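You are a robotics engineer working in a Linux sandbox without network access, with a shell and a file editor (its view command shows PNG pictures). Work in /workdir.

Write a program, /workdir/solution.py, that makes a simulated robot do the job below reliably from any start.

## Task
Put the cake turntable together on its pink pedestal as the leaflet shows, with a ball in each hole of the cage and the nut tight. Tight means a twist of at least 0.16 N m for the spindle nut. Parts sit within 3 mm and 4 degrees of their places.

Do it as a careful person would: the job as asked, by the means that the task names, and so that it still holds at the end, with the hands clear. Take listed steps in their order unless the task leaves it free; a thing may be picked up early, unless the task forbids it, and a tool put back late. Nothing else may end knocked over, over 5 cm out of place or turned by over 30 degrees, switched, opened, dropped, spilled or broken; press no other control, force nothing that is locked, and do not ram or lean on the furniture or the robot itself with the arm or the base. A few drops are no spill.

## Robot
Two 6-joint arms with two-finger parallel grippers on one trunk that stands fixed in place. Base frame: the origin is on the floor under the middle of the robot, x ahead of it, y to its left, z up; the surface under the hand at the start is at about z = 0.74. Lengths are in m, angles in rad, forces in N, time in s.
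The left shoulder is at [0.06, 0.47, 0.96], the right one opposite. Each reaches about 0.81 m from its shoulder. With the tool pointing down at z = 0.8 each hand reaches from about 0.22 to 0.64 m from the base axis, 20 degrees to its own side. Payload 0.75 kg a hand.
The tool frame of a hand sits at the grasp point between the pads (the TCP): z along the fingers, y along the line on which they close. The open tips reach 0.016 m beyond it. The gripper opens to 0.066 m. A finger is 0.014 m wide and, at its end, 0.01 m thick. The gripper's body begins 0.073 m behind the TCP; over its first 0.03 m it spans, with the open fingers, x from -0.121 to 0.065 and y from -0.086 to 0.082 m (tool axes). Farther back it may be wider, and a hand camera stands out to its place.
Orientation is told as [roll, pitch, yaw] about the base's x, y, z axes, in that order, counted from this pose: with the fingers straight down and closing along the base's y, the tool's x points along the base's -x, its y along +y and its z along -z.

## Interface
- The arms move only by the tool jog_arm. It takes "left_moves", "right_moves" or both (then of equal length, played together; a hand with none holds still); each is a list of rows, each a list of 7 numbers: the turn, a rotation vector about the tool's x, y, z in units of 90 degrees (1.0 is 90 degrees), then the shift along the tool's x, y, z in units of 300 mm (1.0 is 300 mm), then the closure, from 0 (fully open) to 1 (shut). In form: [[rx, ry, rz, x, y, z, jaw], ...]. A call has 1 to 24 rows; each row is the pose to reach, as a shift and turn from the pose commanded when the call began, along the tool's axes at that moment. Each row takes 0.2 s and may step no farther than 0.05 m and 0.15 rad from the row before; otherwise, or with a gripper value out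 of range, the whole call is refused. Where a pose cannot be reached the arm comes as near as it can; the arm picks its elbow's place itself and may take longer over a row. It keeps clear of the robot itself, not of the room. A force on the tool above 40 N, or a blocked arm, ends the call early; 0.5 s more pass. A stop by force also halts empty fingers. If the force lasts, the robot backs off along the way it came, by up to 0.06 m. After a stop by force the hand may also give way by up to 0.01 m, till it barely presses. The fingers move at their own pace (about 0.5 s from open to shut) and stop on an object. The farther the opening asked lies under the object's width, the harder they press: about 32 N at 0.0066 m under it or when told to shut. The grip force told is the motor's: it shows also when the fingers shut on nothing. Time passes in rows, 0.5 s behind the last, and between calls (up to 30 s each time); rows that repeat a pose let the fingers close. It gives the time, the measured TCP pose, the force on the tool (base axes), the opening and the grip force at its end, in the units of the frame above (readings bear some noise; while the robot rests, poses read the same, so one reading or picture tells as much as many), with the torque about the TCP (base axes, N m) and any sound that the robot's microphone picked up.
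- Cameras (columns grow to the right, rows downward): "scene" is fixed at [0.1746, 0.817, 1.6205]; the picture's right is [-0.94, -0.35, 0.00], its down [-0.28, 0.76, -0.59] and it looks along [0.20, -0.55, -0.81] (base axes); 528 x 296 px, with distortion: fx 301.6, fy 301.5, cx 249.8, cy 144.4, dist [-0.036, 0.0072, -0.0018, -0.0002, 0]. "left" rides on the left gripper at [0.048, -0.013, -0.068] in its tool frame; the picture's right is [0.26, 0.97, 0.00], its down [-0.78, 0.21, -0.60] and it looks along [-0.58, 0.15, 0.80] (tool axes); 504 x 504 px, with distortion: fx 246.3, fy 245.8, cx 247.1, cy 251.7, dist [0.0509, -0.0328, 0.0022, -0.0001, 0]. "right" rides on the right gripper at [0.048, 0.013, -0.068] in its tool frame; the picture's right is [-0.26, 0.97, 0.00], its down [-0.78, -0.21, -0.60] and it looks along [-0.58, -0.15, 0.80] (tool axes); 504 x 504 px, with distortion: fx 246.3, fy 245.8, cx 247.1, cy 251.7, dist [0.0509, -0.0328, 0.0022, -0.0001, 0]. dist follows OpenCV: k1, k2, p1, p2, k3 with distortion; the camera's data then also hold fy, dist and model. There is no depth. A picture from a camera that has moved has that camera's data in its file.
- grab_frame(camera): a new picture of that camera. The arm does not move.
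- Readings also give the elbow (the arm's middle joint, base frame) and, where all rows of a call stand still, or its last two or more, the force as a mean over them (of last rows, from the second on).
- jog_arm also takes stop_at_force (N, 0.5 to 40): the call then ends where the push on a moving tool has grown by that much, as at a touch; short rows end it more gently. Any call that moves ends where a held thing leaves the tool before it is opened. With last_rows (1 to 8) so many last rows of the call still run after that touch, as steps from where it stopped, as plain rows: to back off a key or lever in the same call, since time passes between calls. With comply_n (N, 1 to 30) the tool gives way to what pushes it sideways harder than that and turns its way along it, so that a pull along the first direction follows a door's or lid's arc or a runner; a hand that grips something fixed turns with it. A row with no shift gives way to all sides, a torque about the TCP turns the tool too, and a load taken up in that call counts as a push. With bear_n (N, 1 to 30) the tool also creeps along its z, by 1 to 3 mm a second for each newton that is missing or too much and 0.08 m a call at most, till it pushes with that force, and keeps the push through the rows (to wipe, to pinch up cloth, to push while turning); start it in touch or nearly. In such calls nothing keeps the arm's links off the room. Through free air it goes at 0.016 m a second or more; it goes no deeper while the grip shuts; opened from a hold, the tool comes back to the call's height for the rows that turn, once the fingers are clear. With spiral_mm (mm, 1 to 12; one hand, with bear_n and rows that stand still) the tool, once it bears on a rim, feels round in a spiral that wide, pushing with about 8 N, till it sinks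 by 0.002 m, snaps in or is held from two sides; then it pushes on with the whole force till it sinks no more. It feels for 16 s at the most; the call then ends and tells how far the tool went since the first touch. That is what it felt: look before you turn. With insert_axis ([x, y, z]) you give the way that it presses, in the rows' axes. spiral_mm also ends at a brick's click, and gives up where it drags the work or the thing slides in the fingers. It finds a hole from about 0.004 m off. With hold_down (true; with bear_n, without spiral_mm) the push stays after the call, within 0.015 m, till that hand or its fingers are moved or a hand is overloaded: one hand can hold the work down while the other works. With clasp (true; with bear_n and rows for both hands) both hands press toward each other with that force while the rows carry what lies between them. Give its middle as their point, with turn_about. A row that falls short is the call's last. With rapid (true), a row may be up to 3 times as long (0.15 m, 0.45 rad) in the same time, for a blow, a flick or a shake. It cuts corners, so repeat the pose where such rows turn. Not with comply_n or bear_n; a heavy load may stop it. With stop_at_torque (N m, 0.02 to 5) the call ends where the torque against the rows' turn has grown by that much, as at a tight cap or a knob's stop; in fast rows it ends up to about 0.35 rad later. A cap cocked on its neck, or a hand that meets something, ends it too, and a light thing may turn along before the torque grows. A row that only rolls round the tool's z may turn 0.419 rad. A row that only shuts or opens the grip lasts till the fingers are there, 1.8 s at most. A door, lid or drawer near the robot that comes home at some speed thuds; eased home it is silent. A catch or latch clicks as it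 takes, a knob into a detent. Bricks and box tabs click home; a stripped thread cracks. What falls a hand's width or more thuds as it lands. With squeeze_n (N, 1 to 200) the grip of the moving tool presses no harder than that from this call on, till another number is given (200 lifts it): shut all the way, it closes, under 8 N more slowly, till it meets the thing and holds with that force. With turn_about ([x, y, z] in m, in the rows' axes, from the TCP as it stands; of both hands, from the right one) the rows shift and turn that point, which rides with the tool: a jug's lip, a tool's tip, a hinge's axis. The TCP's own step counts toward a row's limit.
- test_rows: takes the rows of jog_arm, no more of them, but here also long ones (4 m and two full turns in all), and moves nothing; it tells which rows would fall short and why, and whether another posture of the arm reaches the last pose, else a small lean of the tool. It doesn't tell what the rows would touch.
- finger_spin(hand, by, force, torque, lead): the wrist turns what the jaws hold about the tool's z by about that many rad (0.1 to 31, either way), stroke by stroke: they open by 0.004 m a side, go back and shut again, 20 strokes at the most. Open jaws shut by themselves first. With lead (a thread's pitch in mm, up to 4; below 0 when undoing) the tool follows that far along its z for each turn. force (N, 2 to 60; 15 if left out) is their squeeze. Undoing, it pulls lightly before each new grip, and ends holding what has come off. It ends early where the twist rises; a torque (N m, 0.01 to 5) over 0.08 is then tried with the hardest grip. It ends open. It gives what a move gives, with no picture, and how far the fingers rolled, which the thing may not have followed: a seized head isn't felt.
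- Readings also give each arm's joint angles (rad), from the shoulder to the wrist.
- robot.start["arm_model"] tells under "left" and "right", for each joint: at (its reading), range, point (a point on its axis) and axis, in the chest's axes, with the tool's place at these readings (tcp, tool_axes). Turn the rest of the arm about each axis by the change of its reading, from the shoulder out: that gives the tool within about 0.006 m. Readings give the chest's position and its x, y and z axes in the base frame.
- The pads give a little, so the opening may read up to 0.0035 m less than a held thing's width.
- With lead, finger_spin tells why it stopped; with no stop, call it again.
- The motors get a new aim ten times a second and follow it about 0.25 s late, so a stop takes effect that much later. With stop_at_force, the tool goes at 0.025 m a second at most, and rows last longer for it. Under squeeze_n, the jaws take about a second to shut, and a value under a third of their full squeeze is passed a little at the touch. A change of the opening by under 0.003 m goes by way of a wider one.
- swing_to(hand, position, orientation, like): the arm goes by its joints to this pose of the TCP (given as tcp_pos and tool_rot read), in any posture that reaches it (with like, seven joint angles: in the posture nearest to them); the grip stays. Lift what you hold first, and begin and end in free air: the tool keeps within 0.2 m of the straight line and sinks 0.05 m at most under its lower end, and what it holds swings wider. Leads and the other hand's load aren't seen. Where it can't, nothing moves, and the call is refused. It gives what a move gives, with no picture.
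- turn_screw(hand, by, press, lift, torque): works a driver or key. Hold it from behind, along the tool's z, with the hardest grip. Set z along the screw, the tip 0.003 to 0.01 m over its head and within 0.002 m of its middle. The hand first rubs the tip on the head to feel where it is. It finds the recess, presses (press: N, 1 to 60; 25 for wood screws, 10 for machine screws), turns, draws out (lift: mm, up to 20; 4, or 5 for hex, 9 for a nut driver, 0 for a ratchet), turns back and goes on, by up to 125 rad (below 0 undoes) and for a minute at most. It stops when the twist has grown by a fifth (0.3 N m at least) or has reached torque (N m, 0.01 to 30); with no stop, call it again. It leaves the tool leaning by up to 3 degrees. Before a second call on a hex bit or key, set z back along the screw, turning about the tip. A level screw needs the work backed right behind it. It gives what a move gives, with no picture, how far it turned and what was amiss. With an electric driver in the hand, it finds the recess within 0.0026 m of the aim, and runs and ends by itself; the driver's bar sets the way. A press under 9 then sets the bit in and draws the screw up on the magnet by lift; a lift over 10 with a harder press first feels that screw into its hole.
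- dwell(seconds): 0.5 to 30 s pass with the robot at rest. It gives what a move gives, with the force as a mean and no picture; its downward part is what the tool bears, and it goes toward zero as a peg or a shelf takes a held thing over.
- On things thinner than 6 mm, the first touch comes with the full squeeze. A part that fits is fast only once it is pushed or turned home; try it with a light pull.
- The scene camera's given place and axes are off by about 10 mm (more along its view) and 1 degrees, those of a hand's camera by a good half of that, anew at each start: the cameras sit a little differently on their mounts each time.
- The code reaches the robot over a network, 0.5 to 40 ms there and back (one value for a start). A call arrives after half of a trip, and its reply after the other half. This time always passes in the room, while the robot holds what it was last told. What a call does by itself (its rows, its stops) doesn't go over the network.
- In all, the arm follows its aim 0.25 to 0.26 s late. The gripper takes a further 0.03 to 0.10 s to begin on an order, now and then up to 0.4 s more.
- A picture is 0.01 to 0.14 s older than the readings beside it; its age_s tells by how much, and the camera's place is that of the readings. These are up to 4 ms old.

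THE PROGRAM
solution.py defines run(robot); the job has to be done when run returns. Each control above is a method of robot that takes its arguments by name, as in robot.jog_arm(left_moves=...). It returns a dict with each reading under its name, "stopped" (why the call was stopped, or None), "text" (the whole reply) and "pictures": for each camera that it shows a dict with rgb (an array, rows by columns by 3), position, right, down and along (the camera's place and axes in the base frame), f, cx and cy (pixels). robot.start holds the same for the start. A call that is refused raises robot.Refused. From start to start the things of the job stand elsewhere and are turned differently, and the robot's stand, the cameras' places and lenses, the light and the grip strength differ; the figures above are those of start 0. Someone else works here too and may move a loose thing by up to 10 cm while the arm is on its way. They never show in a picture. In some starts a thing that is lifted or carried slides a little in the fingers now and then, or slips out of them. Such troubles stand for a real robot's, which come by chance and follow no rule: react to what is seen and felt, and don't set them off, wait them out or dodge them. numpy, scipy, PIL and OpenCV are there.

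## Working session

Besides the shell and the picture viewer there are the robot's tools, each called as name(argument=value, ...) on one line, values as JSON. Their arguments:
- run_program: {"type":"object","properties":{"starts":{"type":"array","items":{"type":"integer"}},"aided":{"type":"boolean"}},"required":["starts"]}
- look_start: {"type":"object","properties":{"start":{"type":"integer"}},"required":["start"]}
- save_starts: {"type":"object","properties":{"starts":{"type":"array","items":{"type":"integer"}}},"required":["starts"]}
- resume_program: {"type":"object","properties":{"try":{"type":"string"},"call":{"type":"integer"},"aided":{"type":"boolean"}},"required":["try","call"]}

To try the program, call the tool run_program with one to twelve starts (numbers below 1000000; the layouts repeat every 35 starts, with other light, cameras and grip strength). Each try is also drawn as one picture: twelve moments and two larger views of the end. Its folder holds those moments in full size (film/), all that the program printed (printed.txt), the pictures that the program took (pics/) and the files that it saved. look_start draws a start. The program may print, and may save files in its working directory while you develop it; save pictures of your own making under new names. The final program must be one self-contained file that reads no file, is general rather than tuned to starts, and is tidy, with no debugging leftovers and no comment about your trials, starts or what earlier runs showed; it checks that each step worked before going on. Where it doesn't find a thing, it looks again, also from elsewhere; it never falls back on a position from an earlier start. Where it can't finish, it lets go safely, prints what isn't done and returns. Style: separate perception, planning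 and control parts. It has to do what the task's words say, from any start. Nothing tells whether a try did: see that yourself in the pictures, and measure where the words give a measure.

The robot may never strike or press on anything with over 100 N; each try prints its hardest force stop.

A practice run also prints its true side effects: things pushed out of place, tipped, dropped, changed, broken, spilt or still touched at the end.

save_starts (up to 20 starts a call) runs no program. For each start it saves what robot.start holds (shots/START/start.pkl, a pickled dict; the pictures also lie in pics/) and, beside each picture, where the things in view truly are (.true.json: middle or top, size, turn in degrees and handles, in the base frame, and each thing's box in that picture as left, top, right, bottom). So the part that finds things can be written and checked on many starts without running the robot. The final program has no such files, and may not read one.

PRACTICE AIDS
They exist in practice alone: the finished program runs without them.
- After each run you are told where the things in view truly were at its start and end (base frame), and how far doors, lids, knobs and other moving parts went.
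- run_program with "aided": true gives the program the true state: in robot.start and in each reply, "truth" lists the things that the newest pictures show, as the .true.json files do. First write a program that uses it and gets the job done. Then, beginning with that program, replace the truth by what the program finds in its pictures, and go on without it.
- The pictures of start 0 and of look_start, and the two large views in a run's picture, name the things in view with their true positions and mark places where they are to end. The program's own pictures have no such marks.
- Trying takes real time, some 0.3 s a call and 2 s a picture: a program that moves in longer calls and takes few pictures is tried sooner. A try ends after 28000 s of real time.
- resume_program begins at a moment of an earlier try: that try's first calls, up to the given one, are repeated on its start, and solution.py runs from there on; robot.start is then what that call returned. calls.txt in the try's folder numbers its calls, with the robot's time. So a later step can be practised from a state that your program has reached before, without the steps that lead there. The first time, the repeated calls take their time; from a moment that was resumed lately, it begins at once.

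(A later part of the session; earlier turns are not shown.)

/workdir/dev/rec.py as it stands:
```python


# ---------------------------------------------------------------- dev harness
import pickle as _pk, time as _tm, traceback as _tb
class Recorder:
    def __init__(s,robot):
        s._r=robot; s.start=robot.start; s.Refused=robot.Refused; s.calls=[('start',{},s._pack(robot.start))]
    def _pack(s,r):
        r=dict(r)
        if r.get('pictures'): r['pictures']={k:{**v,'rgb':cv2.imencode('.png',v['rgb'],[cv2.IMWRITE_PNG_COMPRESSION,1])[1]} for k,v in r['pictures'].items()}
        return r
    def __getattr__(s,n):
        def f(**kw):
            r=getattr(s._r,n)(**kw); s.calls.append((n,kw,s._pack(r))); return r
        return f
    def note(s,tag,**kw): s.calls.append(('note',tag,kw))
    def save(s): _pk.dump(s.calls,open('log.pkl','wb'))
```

```bash
cd /workdir; wc -l src/*.py; cat src/d_control.py
```

```text
  146 src/a_geometry.py
  705 src/b_perception.py
  255 src/c_planning.py
  476 src/d_control.py
  150 src/e_job.py
 1732 total


# ======================================================================================================
# Control
# ======================================================================================================

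class Arm:
    """Moves one arm to true poses in spite of its soft, sticking joints."""

    SAG = np.array([0, 0.0125, 0.007, 0.015, 0.007, 0])  # how far each joint hangs under its aim, per lever
    PLAY = np.array([0.002, 0.013, 0.007, 0.003, 0.006, 0.003])  # how far each joint trails by friction
    ROLL_STIFFNESS = 7.5  # N m per rad

    def __init__(self, robot, hand):
        self.robot, self.hand = robot, hand
        model = robot.start["arm_model"][hand]
        self.chain = Kinematics(np.add(robot.start["chest position"], model["point"][1]), model["axis"][0][2])
        self.jaw, self.trim, self.side, self.anchored = 0.0, np.zeros(6), np.zeros(6), False
        self.read(robot.start)
        self.goal = self.aim = self.joints
        self.camera = Camera(robot.start["pictures"][hand], self.chain, self.joints)

    def read(self, reply):
        self.reply = reply
        self.joints = np.delete(reply[self.hand + "_joint angles"], 2)
        self.width = reply[self.hand + "_width"]

    @property
    def tool(self):
        return self.chain.true_pose(self.joints)

    def aim_for(self, joints):
        return joints - self.SAG * self.chain.levers(joints) + self.PLAY * self.side - self.trim

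    def anchor(self):
        """Rows count from the motors' aim, so this gives them an aim that is known outright."""
        self.goal, self.side = self.joints, np.zeros(6)
        aim = self.chain.forward(self.aim_for(self.joints + [0, -0.02, 0.02, 0, 0, 0]))
        angles = Rotation.from_matrix(aim[:3, :3] @ DOWN).as_euler("xyz")
        self.read(self.robot.swing_to(hand=self.hand, position=aim[:3, 3].tolist(), orientation=angles.tolist(),
                                      like=list(self.reply[self.hand + "_joint angles"])))
        self.goal, self.aim, self.anchored = self.joints, self.chain.inverse(aim), True

    def follow(self, path, **options):
        """Runs through joint angles."""
        for first in range(0, len(path), 24):
            origin, rows = inv(self.chain.forward(self.aim)), []
            lead = self.aim - self.goal
            for joints in path[first:first + 24]:
                self.side = np.clip(self.side + (joints - self.goal) / 0.001, -1, 1)
                lead += np.clip(0.6 * (self.aim_for(joints) - joints - lead), -0.012, 0.012)
                self.goal, self.aim = joints, joints + lead
                step = untwist(origin @ self.chain.forward(self.aim))
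                rows.append([*map(float, step[3:] / (np.pi / 2)), *map(float, step[:3] / 0.3), self.jaw])
            if self.jog(rows, **options):
                raise Trouble(f"the {self.hand} arm was stopped: {self.reply['stopped']}")

    def jog(self, rows, **options):
        """Sends the rows; True if the robot stopped on the way."""
        self.read(self.robot.jog_arm(**{self.hand + "_moves": rows}, **options))
        if self.reply["stopped"]:
            self.goal = self.aim = self.joints
            self.anchored = False
        return bool(self.reply["stopped"])

    def line(self, first, last, pace):
        """Joint angles of the rows along a straight line; it starts and ends slowly."""
        way = untwist(inv(self.chain.forward(first)) @ self.chain.forward(last))
        turn = max(norm(way[3:]), 0.8 * abs(last - first)[3:].sum())
        count = int(np.ceil(max(norm(way[:3]) / pace, turn / min(0.095, 6 * pace)))) + 2
        steps = np.minimum(1, np.minimum(np.arange(1, count + 1) / 2, np.arange(count, 0, -1) ** 2 / 6))
        return [self.chain.between(first, last, share) for share in np.cumsum(steps) / steps.sum()]

    def move(self, *tools, pace=0.03):
        """Goes through the poses along straight lines, at about this distance a row."""
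        path = [self.goal]
        for tool in tools:
            joints = self.chain.joints_for(tool)
            if joints is None:
                raise Trouble(f"the {self.hand} hand does not reach there")
            path += self.line(path[-1], joints, pace)
        self.follow(path[1:])

    def learn(self):
        """Makes up from now on for what the joints fall short of; only for use in free air."""
        miss = self.joints - self.goal
        self.trim = self.trim + 0.65 * miss * (abs(miss) > 0.0007)

    def set_opening(self, width, **options):
        self.jaw = float(np.clip(1 - width / OPEN, 0, 1))
        self.follow([self.goal] * 4, **options)

    def roll(self, angle, pace=0.4, **options):
        """Turns the last joint alone to an angle; True if it was stopped on the way."""
        turn = angle - self.goal[5]
        shares = np.linspace(0, 1, int(abs(turn) / pace) + 2)[1:]
        self.goal, self.aim = (joints + turn * np.eye(6)[5] for joints in (self.goal, self.aim))
        return self.jog([[0, 0, float(self.chain.sign * turn * share / (np.pi / 2)), 0, 0, 0, self.jaw]
                         for share in shares], **options)

    @property
    def wind_up(self):
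        """The twist with which the last joint strains toward smaller angles, its own friction included."""
        return self.ROLL_STIFFNESS * (self.joints[5] - self.aim[5])

    def look(self):
        return Picture(self.camera, self.robot.grab_frame(camera=self.hand)["pictures"][self.hand], self.width)

    def above(self, tool):
        """How far the hand stands above a pose."""
        return self.tool[2, 3] - tool[2, 3]

    def lower(self, tool, heights, free=True):
        """Sinks in stages to these heights above the pose; False as soon as something holds it up.

        The joints keep their direction on the way down, so the hand runs far more truly than it can be
        shifted. In free air each stage makes up for the miss of the one before."""
        for height in heights:
            way = abs(self.above(tool) - height)
            self.move(shifted(tool, height * UP), pace=np.clip(way / 3, 0.002, 0.008))
            if self.above(tool) - height > 0.0055:
                return False
            if free:
                self.learn()
        return True

    def settle(self, tool, heights, tolerance):
        """Sinks to the pose, and again from a little higher while the joints stick too far off it."""
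        for attempt in range(6):
            if not self.lower(tool, heights):
                return False
            miss = (self.tool[:3, 3] - tool[:3, 3] - heights[-1] * UP) / tolerance
            if norm(miss) < 1 + 0.15 * attempt:
                break
            self.move(shifted(tool, (heights[-1] + 0.016) * UP), pace=0.008)
            heights = [heights[-1] + 0.006, heights[-1]]
        return True


@dataclass
class Load:
    """A part in a hand, and its pose in the tool's frame."""
    arm: Arm
    thing: Thing
    held: np.ndarray

    def blocker(self):
        return Thing(self.thing.shape, self.arm.tool @ self.held)


class Hands:
    """Moves both hands about the room, looks with them, and takes and leaves parts."""

    STANDS = {"left": [(0.38, 0.6, 0.2, -0.1), (0.55, 0.52, 0, 0), (0.38, 0.35, -0.2, -0.15),
                       (0.53, 0.25, -0.3, 0.1), (0.38, 0.1, -0.5, -0.1)],
              "right": [(0.38, -0.28, 0, -0.15), (0.55, -0.28, 0, 0), (0.5, -0.1, 0.5, 0.2), (0.36, -0.06, 0.4, -0.1)]}

    def __init__(self, robot, room):
        self.left, self.right = self.arms = [Arm(robot, hand) for hand in ("left", "right")]
        self.room, self.load, self.last_seen = room, None, {}

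    # ---- moving about

    def go(self, arm, tool):
        points, pace = [BODY, finger_points(arm.width)], 0.03
        if self.load and self.load.arm is arm:
            points.append(apply(self.load.held, surface_points(self.load.thing.shape)))
            pace = 0.02 if self.load.thing.shape is PLATTER else pace
        arm.trim = np.zeros(6)
        arm.move(*route(arm.chain, arm.tool, tool, np.vstack(points), self.room.things), pace=pace)

    def park(self, arm):
        rest = pose([0.32, -arm.chain.sign * 0.5, 0.97], attitude(0))
        if norm(arm.tool[:3, 3] - rest[:3, 3]) > 0.03:
            self.go(arm, rest)

    def travel(self, arm, tool):
        """Takes the hand and its load through free air to a pose, the other hand out of the way."""
        other = self.right if arm is self.left else self.left
        if other.chain.sign * (tool[1, 3] - other.tool[1, 3]) < 0.36:
            self.park(other)
        self.go(arm, tool)

    def rise(self, arm, height):
        arm.trim = np.zeros(6)
        arm.move(within_reach(arm.chain, shifted(arm.chain.true_pose(arm.goal), height * UP)), pace=0.012)

    # ---- looking

    def view(self, arm, tool):
        self.travel(arm, tool)
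        return arm.look()

    def sweep(self, arm):
        """Pictures of the arm's half of the table, from well above everything on it."""
        return [self.view(arm, pose([x, y, 0.98], attitude(heading, lean))) for x, y, heading, lean in self.STANDS[arm.hand]]

    def nearest_arm(self, spot):
        return min(self.arms, key=lambda arm: norm(arm.chain.shoulder - spot))

    def look_round(self, spot, turns=(-1.2, 0, 1.2), arm=None):
        """Pictures of a spot from above and from several sides."""
        arm = arm or self.nearest_arm(spot)
        tools = [viewpoint(arm.chain, np.r_[spot[:2], 0.78], turn, 0.15 * abs(turn)) for turn in turns]
        return [self.view(arm, tool) for tool in tools if tool is not None and tool[2, 3] > 0.91 and tool[0, 3] < 0.58]

    def locate(self, shape):
        """A loose part of this kind. If none is known, it is sought where one was last seen, then everywhere."""
        room, spot = self.room, self.last_seen.pop(shape, None)
        if spot is not None:
            room.find(shape, self.look_round(spot), (spot, 0.16))
        if not room.loose(shape):
            room.find(shape, self.sweep(self.left) + self.sweep(self.right))
        if not room.loose(shape):
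            raise Trouble(f"no {shape.name} can be found")
        return min(room.loose(shape), key=lambda thing: norm(thing.spot - room.on_axis(0)))

    def miss(self, thing):
        """Forgets a part that is not where it should be, so that it will be sought."""
        self.room.things = self.room.besides(thing)
        self.room.false_spots.append(thing.spot)
        self.last_seen[thing.shape] = thing.spot
        raise Trouble(f"the {thing.shape.name} is not where it was")

    def check_stack(self, picture):
        if not self.room.refit_stack(picture, [self.load.blocker()] if self.load else []):
            self.last_seen[PEDESTAL] = self.room.on_axis(0)
            raise Trouble("the pedestal is not where it was")

    def check_load(self):
        """Looks how the part sits in the fingers now, and returns the picture."""
        picture = self.load.arm.look()
        held = fit_held(self.load.thing.shape, self.load.held, picture)
        self.load.held = self.load.held if held is None else held
        return picture

    # ---- taking and leaving parts

    def take(self, arm, thing, tool):
        grip, rotation = GRIPS[thing.shape], tool[:3, :3]
        arm.jaw = 1 - grip.opening / OPEN
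        clear = thing.shape.height - grip.height + 0.015
        self.travel(arm, shifted(tool, (clear + 0.03) * UP))
        for heights, tolerance in (([clear], 0.01), ([clear / 3, 0], 0.0022)):
            if not self.room.refit(thing, arm.look()):
                self.miss(thing)
            tool = grasp_pose(thing.shape, thing.spot, rotation)
            if not arm.settle(tool, heights, tolerance):
                raise Trouble(f"the fingers met something beside the {thing.shape.name}")
        held = inv(arm.tool) @ thing.place
        arm.set_opening(0)
        if abs(arm.width + 0.0015 - grip.width) > 0.004:
            arm.set_opening(grip.opening)
            raise Trouble(f"the fingers did not close on the {thing.shape.name}")
        self.room.things.remove(thing)
        self.load = Load(arm, thing, shifted(held, [0, -held[1, 3], 0]))
        arm.move(shifted(tool, 0.04 * UP), pace=0.012)

    def let_go(self, place, opening, fitted):
        arm, thing = self.load.arm, self.load.thing
        self.load, thing.place, thing.fitted = None, place, fitted
        self.room.things.append(thing)
        arm.set_opening(opening)

    def leave(self, spot, fitted):
        """Lets the load go where it stands, and draws the hand up."""
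        arm = self.load.arm
        self.let_go(pose(spot), GRIPS[self.load.thing.shape].opening, fitted)
        self.rise(arm, 0.045)

    def fetch(self, shape, spot, arms=None, leans=LEANS):
        """Gets a part into the hand that can best bring it to the spot, by way of a relay if need be."""
        for _ in range(3):
            if self.load:
                return self.load.arm
            thing = self.locate(shape)
            cost, tool, arm = min(((*best_transfer(arm.chain, thing, spot, self.room.things, leans), arm)
                                   for arm in arms or self.arms), key=lambda plan: plan[0])
            relay = self.plan_relay(thing, spot, leans) if cost > 0.6 else None
            if relay and relay[0] < cost:
                self.take(relay[1], thing, relay[2])
                self.set_down(relay[3])
            elif np.isfinite(cost):
                self.take(arm, thing, tool)
        if not self.load:
            raise Trouble(f"no hand can bring the {shape.name}")
        return self.load.arm

    def plan_relay(self, thing, spot, leans):
        """The cost, the arm, its grasp and the spot for first setting a part down within easier reach."""
        giver, taker, options = self.nearest_arm(thing.spot), self.nearest_arm(spot), []
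        for middle in relay_spots(thing, giver.chain, taker.chain, self.room.things):
            first, tool = best_transfer(giver.chain, thing, middle, self.room.things)
            second, _ = best_transfer(taker.chain, Thing(thing.shape, pose(middle)), spot, self.room.besides(thing), leans)
            options.append((0.5 + 0.3 * first + second, giver, tool, middle))
        return min(options, key=lambda option: option[0], default=None)

    def placing(self, spot, rotation=None):
        """The tool's pose that stands the load on the spot, turned as little as may be from a given one."""
        chain, shape, held = self.load.arm.chain, self.load.thing.shape, self.load.held
        if rotation is None:
            cost, tool = (best_grasp(chain, BALL, spot, self.room.things) if shape is BALL else
                          best_placing(chain, held, spot, GRIPS[shape].opening, self.room.things))
            if not np.isfinite(cost):
                raise Trouble(f"the {self.load.arm.hand} hand cannot stand the {shape.name} there")
            rotation = tool[:3, :3]
        if shape in (BALL, NUT):
            middle = shape.height / 2 * UP
            return pose(spot + middle - rotation @ apply(held, middle), rotation)
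        turned = rotation @ held[:3, :3]
        return pose(spot, rot_z(np.arctan2(turned[1, 0], turned[0, 0]))) @ inv(held)

    def set_down(self, spot):
        arm, tool = self.load.arm, self.placing(spot)
        self.travel(arm, shifted(tool, 0.035 * UP))
        self.check_load()
        tool = self.placing(spot, tool[:3, :3])
        arm.lower(tool, [0.012, 0.004])
        arm.lower(tool, [-0.001], free=False)
        self.leave(spot, False)

    def drop_in(self, index):
        """Lets the held ball go in the mouth of a pocket; the fingertips stay above the cage."""
        arm, room = self.load.arm, self.room
        tool = self.placing(room.pocket(index) + 0.0062 * UP)
        picture = self.view_with_load(shifted(tool, 0.04 * UP))
        if not room.inspect_cage(picture, [self.load.blocker()]):
            self.check_stack(picture)
        if room.filled[index]:
            raise Trouble("the pocket holds a ball already")
        tool = self.placing(room.pocket(index) + 0.0062 * UP, tool[:3, :3])
        if not arm.settle(tool, [0.015, 0.005, 0], 0.0025):
            raise Trouble("the hand met something over the cage")
        self.leave(room.pocket(index), True)
        room.filled[index] = True

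    def view_with_load(self, tool):
        self.travel(self.load.arm, tool)
        return self.check_load()

    def thread_on(self, rest, entry, rotation=None):
        """Lowers the load over the spindle to its seat; entry is the height at which the fit gets close."""
        arm, room, name = self.load.arm, self.room, self.load.thing.shape.name
        tool = self.placing(room.on_axis(rest), rotation)
        self.check_stack(self.view_with_load(shifted(tool, (THREAD_TOP - rest + 0.03) * UP)))
        tool = self.placing(room.on_axis(rest), tool[:3, :3])
        arm.lower(tool, [THREAD_TOP - rest + 0.012])
        for nudge in (0 * UP, 0 * UP, *0.001 * compass(4), *0.002 * compass(4, 0.8)):
            self.check_stack(self.check_load())
            tool = self.placing(room.on_axis(rest) + nudge, tool[:3, :3])
            depths = [*np.arange(entry - rest - 0.005, 0.002, -0.006), -0.0015]
            if (arm.settle(tool, [THREAD_TOP - rest + 0.005, entry - rest + 0.002], np.array([0.001, 0.001, 0.003]))
                    and arm.lower(tool, depths, free=False) and arm.above(tool) < min(0.004, 0.6 * (entry - rest))):
                return
            arm.move(shifted(tool, (THREAD_TOP - rest + 0.014) * UP), pace=0.008)
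        raise Trouble(f"the {name} does not go on the spindle")

    # ---- the nut

    def screw_down(self, nut):
        """Turns the nut stroke by stroke, with a grip so light that it would slip before the thread suffers."""
        arm, height = self.left, nut.spot[2]
        rotation = nut_attitude(arm.chain, nut.spot, STROKE)
        arm.jaw = 1 - 0.038 / OPEN
        self.travel(arm, shifted(grasp_pose(NUT, nut.spot, rotation), 0.025 * UP))
        picture = arm.look()
        self.check_stack(picture)
        self.room.refit(nut, picture, 0.002)
        tool = grasp_pose(NUT, nut.spot, rotation)
        arm.settle(tool, [0.012, 0.004, 0], 0.0015)
        for stroke in range(12):
            arm.set_opening(0, squeeze_n=20)
            if abs(arm.width + 0.0015 - GRIPS[NUT].width) > 0.004:
                break
            before = arm.joints[5]
            stopped = arm.roll(-STROKE, stop_at_torque=0.14)
            tool = shifted(tool, -PITCH * (before - arm.joints[5]) / (2 * np.pi) * UP)
            arm.follow([np.r_[arm.chain.joints_for(tool)[:5], arm.goal[5]]] * 3)
            tight = (stopped or arm.wind_up > 0.2) and self.twist_home(arm)
            arm.set_opening(0.038, squeeze_n=200)
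            if tight:
                self.rise(arm, 0.035)
                return
            arm.roll(STROKE)
        arm.set_opening(0.038, squeeze_n=200)
        raise Trouble("the nut does not get tight")

    @staticmethod
    def twist_home(arm):
        """Winds the wrist up in small steps with the full grip; True if the nut stands the twist."""
        arm.set_opening(0, squeeze_n=200)
        for _ in range(20):
            if arm.wind_up > TIGHT:
                arm.roll(arm.joints[5])
                return True
            arm.roll(arm.goal[5] - 0.01)
        return False

    # ---- the platter

    def take_platter(self):
        """Pinches the rim from the side and lifts the platter off whatever it stands on."""
        arm, room = self.left, self.room
        platter = self.locate(PLATTER)
        if not room.refit(platter, self.view(arm, viewpoint(arm.chain, platter.spot + 0.039 * UP)), 0.004):
            self.miss(platter)
        side, bearing, dip, depth = best_rim_grasp(arm.chain, platter, room.on_axis(HUB_TOP), room.things)
        back = pose([0, 0, -depth - 0.02])
        tool = rim_grasp(platter.spot, bearing, dip, depth)
        arm.jaw = 0.0
        self.travel(arm, shifted(tool @ back, 0.03 * UP))
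        arm.lower(tool @ back, [0.01, 0])
        found = fit(PLATTER_SIDE, platter.place, [arm.look()], [0.003, 0.003, 0.003, 0.02, 0.02, 1e-4], (12, 8, 5, 3, 2, 2))
        if found.share < 0.35:
            self.miss(platter)
        spot = apply(found.place, rot_z(bearing) @ RIM) - rot_z(bearing) @ RIM
        tool = rim_grasp(spot, bearing, dip, depth)
        arm.move(tool @ pose([0, 0, -depth - 0.004]), pace=0.006)
        arm.learn()
        arm.move(tool, pace=0.006)
        arm.set_opening(0)
        if arm.width < 0.008:
            arm.set_opening(OPEN)
            arm.move(tool @ back, pace=0.008)
            raise Trouble("the fingers did not close on the platter")
        room.things.remove(platter)
        self.load = Load(arm, platter, hanging(depth))
        for tool in platter_lift(self.load.held, spot, bearing, room.things):
            arm.move(tool, pace=0.006)
            arm.look()
        self.check_load()
        arm.move(platter_hold(self.load.held, np.r_[spot[:2], max(spot[2], room.on_axis(HUB_TOP)[2])], -0.04, bearing, room.things), pace=0.012)

    def lay_platter(self):
        """Lowers the platter's socket over the disc's hub, lets go and draws the hand out sideways."""
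        arm, room, depth = self.left, self.room, HUB_TOP - PLATTER_SEAT
        side = -np.sign(arm.joints[3])
        cost, bearing = best_platter_placing(arm.chain, self.load.held, room.on_axis(HUB_TOP), side, room.things)
        if not np.isfinite(cost):
            raise Trouble("there is no room to lay the platter on")

        def hold(engaged):
            return platter_hold(self.load.held, room.on_axis(HUB_TOP), engaged, bearing, room.things)

        self.check_stack(self.view_with_load(hold(-0.04)))
        arm.lower(hold(-0.024), [0.006, 0])
        self.check_stack(self.check_load())
        if not arm.settle(hold(-0.004), [0.012, 0.004, 0], np.array([0.0015, 0.0015, 0.004])):
            raise Trouble("the platter met something over the hub")
        self.check_load()
        for engaged in (0.004, 0.01, depth):
            arm.move(hold(engaged), pace=0.003)
        self.check_load()
        pinch = apply(self.load.held, RIM)
        level = rot_z(bearing) @ rot_y(-0.1) @ SIDEWAYS
        tool = pose(room.on_axis(PLATTER_SEAT) + rot_z(bearing) @ RIM - level @ pinch, level)
        arm.move(tool, pace=0.004)
        self.check_load()
        self.let_go(pose(room.on_axis(PLATTER_SEAT)), 0.038, True)
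        arm.move(shifted(tool, rot_z(bearing) @ [-0.065, 0, 0]), pace=0.008)
        self.rise(arm, 0.06)

    # ---- after a trouble

    def recover(self):
        """Gets both hands into free air, and notes a part that has left the fingers."""
        load = self.load
        if load and load.arm.width < 0.006:
            self.last_seen[load.thing.shape], self.load = load.blocker().spot, None
        for arm in self.arms:
            if arm.tool[2, 3] < 0.9:
                self.rise(arm, 0.04)
            if not arm.anchored:
                arm.anchor()
        if PEDESTAL in self.last_seen:
            self.room.find_stack(self.look_round(self.last_seen.pop(PEDESTAL), arm=self.load and self.load.arm))
```

```bash
cd /workdir; cat src/e_job.py; cat dev/mk.sh; ls dev runs | head -100
```

```text
# ======================================================================================================
# The job
# ======================================================================================================

class Job:
    """The leaflet's steps. Each one checks its result, and can be begun again after a trouble."""

    ATTEMPTS = 6
    CLOSE_LOOKS = {"left": ((PEDESTAL, (-1.2, 0, 1.3)), (CAGE, (0,)), (PLATTER, (0.8,))),
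                   "right": ((CAGE, (1.2, 0, -1.3)), (DISC, (0.5,)), (PEDESTAL, (0,)))}

    def __init__(self, robot):
        self.robot, self.room = robot, Room()
        self.hands = Hands(robot, self.room)

    def steps(self):
        return [("finding the parts", self.survey), ("the bush", self.fit_bush), ("the cage", self.fit_cage),
                *[(f"ball {number}", self.add_ball) for number in range(1, len(POCKETS) + 1)],
                ("a ball in each hole", self.complete_cage), ("the disc", self.fit_disc),
                ("starting the nut", self.start_nut), ("tightening the nut", self.tighten_nut),
                ("the platter", self.fit_platter)]

    def persist(self, step):
        """Tries a step till it has worked; False if it never does."""
        for attempt in range(self.ATTEMPTS):
            try:
                if attempt:
                    self.hands.recover()
                step()
                return True
            except (Trouble, self.robot.Refused) as trouble:
                print(f"Trouble: {trouble}.")
        return False

    def survey(self):
        """Looks the table over, and calibrates both arms on the large parts that they see."""
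        hands, room, pictures = self.hands, self.room, []
        for arm in hands.arms:
            arm.anchor()
        for arm in hands.arms:
            swept = hands.sweep(arm)
            arm.camera.balance([picture.raw for picture in swept])
            calibrate_mount(arm.camera, swept)
            room.note_landmarks(swept)
            pictures += swept
            for shape, turns in self.CLOSE_LOOKS[arm.hand]:
                spot = room.sighted(shape)
                close = [] if spot is None else hands.look_round(spot, turns, arm)
                room.note_landmarks(close)
                pictures += close
        if room.sighted(PEDESTAL) is None:
            raise Trouble("the pedestal cannot be found")
        room.furnish([arm.camera for arm in hands.arms], pictures)

    def confirm(self, shape, height, picture, tolerance=0.003):
        """Checks in the picture that a part sits on its seat; if not, it counts as loose again."""
        room, thing = self.room, self.room.built_in(shape)
        if not room.refit(thing, picture, 0.005):
            self.hands.miss(thing)
        if norm(thing.spot - room.on_axis(height)) > tolerance or thing.place[2, 2] < np.cos(0.07):
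            thing.fitted = False
            raise Trouble(f"the {shape.name} is not on its seat")
        thing.place = pose(room.on_axis(height))

    def fit_part(self, shape, rest, entry):
        if not self.room.built_in(shape):
            arm = self.hands.fetch(shape, self.room.on_axis(rest))
            self.hands.thread_on(rest, entry)
            self.hands.leave(self.room.on_axis(rest), True)
            picture = arm.look()
            self.hands.check_stack(picture)
            self.confirm(shape, rest, picture)

    def fit_bush(self):
        self.fit_part(BUSH, RACE, THREAD_TOP)

    def fit_cage(self):
        self.fit_part(CAGE, RACE, SHOULDER)

    def fit_disc(self):
        self.fit_part(DISC, DISC_SEAT, SHOULDER)

    def count_balls(self):
        arm = self.hands.nearest_arm(self.room.on_axis(0))
        picture = self.hands.view(arm, viewpoint(arm.chain, self.room.on_axis(RACE), distance=0.15))
        if not self.room.inspect_cage(picture):
            self.hands.check_stack(picture)
            raise Trouble("the cage's holes do not show")
        return sum(self.room.filled)

    def add_ball(self):
        hands, room = self.hands, self.room
        if not any(room.filled) and not hands.load:
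            self.count_balls()
        if not all(room.filled):
            index = room.filled.index(False)
            arm = hands.fetch(BALL, room.pocket(index) + 0.0062 * UP)
            hands.drop_in(index)
            before = sum(room.filled)
            room.inspect_cage(arm.look())
            if sum(room.filled) < before:
                hands.last_seen[BALL] = room.pocket(index)
                raise Trouble("the ball did not stay in its hole")

    def complete_cage(self):
        while self.hands.load or self.count_balls() < len(POCKETS):
            self.add_ball()

    def start_nut(self):
        hands, room, arm = self.hands, self.room, self.hands.left
        if not room.built_in(NUT):
            hands.fetch(NUT, room.on_axis(NUT_START), [arm], [0.0])
            hands.thread_on(NUT_START, THREAD_TOP, nut_attitude(arm.chain, room.on_axis(0), STROKE))
            arm.roll(-STROKE, stop_at_torque=0.14)
            hands.leave(room.on_axis(NUT_START - PITCH), True)
            picture = arm.look()
            hands.check_stack(picture)
            self.confirm(NUT, NUT_START - PITCH, picture)

    def tighten_nut(self):
        nut = self.room.built_in(NUT)
        self.hands.screw_down(nut)
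        nut.place = pose(self.room.on_axis(NUT_SEAT))
        picture = self.hands.left.look()
        self.hands.check_stack(picture)
        if not self.room.refit(nut, picture, 0.003) or norm(nut.spot - self.room.on_axis(NUT_SEAT)) > 0.003:
            raise Trouble("the nut is not down on the bush")

    def fit_platter(self):
        hands, room, arm = self.hands, self.room, self.hands.left
        if not room.built_in(PLATTER):
            if not hands.load:
                hands.take_platter()
            hands.lay_platter()
        self.confirm(PLATTER, PLATTER_SEAT, hands.view(arm, viewpoint(arm.chain, room.on_axis(PLATTER_SEAT + 0.039))))

    def withdraw(self):
        for arm in self.hands.arms:
            self.hands.park(arm)


def run(robot):
    job = Job(robot)
    steps = job.steps()
    while steps and job.persist(steps[0][1]):
        steps.pop(0)
    job.persist(job.withdraw)
    print("Not done: " + ", ".join(name for name, _ in steps) + "." if steps else "The turntable is together.")
#!/bin/bash
# dev/mk.sh [LAST] [RUN CK] [extra file]
cd /workdir; R=None; [ -n "$2" ] && [ "$2" != "-" ] && R="('$2',$3)"
(cat src/*.py dev/rec.py; echo "RESUME=$R; LAST=${1:-99}"; cat dev/harness.py; [ -n "$4" ] && cat $4) > solution.py
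cd /tmp && python3 -c "import sys; sys.path.insert(0,'/workdir'); import solution"; date +%T
dev:
ba.py
ba2.py
ba3.py
cam.py
ctl.py
ctl2.py
e1.py
e2.py
e3.py
e4.py
fing.py
harness.py
jm.py
kin.py
lag.py
lag2.py
lib.py
mk.sh
mont.py
off.py
off2.py
off3.py
ov.py
rec.py
sheet.py
t1.py
t10.py
t11.py
t12.py
t13.py
t14.py
t15.py
t16.py
t17.py
t18.py
t19.py
t2.py
t20.py
t21.py
t22.py
t3.py
t4.py
t5.py
t6.py
t7.py
t8.py
t9.py
truth.py
vf.py
x1.py
x2.py
x3.py
x4.py
x5.py
x6.py
xlib.py
zoom.py

runs:
003_start2
004_start0
005_start0
006_start0
006_start31
007_start0
007_start21
007_start5
008_start0
009_start0
010_start0
010_start5
011_start0
011_start17
011_start2
011_start27
011_start31
011_start6
012_start0
012_start2
012_start31
012_start5
013_start0
014_start13
014_start15
014_start27
014_start28
014_start7
014_start9
015_start0
016_start0
017_start0
018_start0
019_start0
020_start0
021_start0
021_start20
021_start27
021_start7
```

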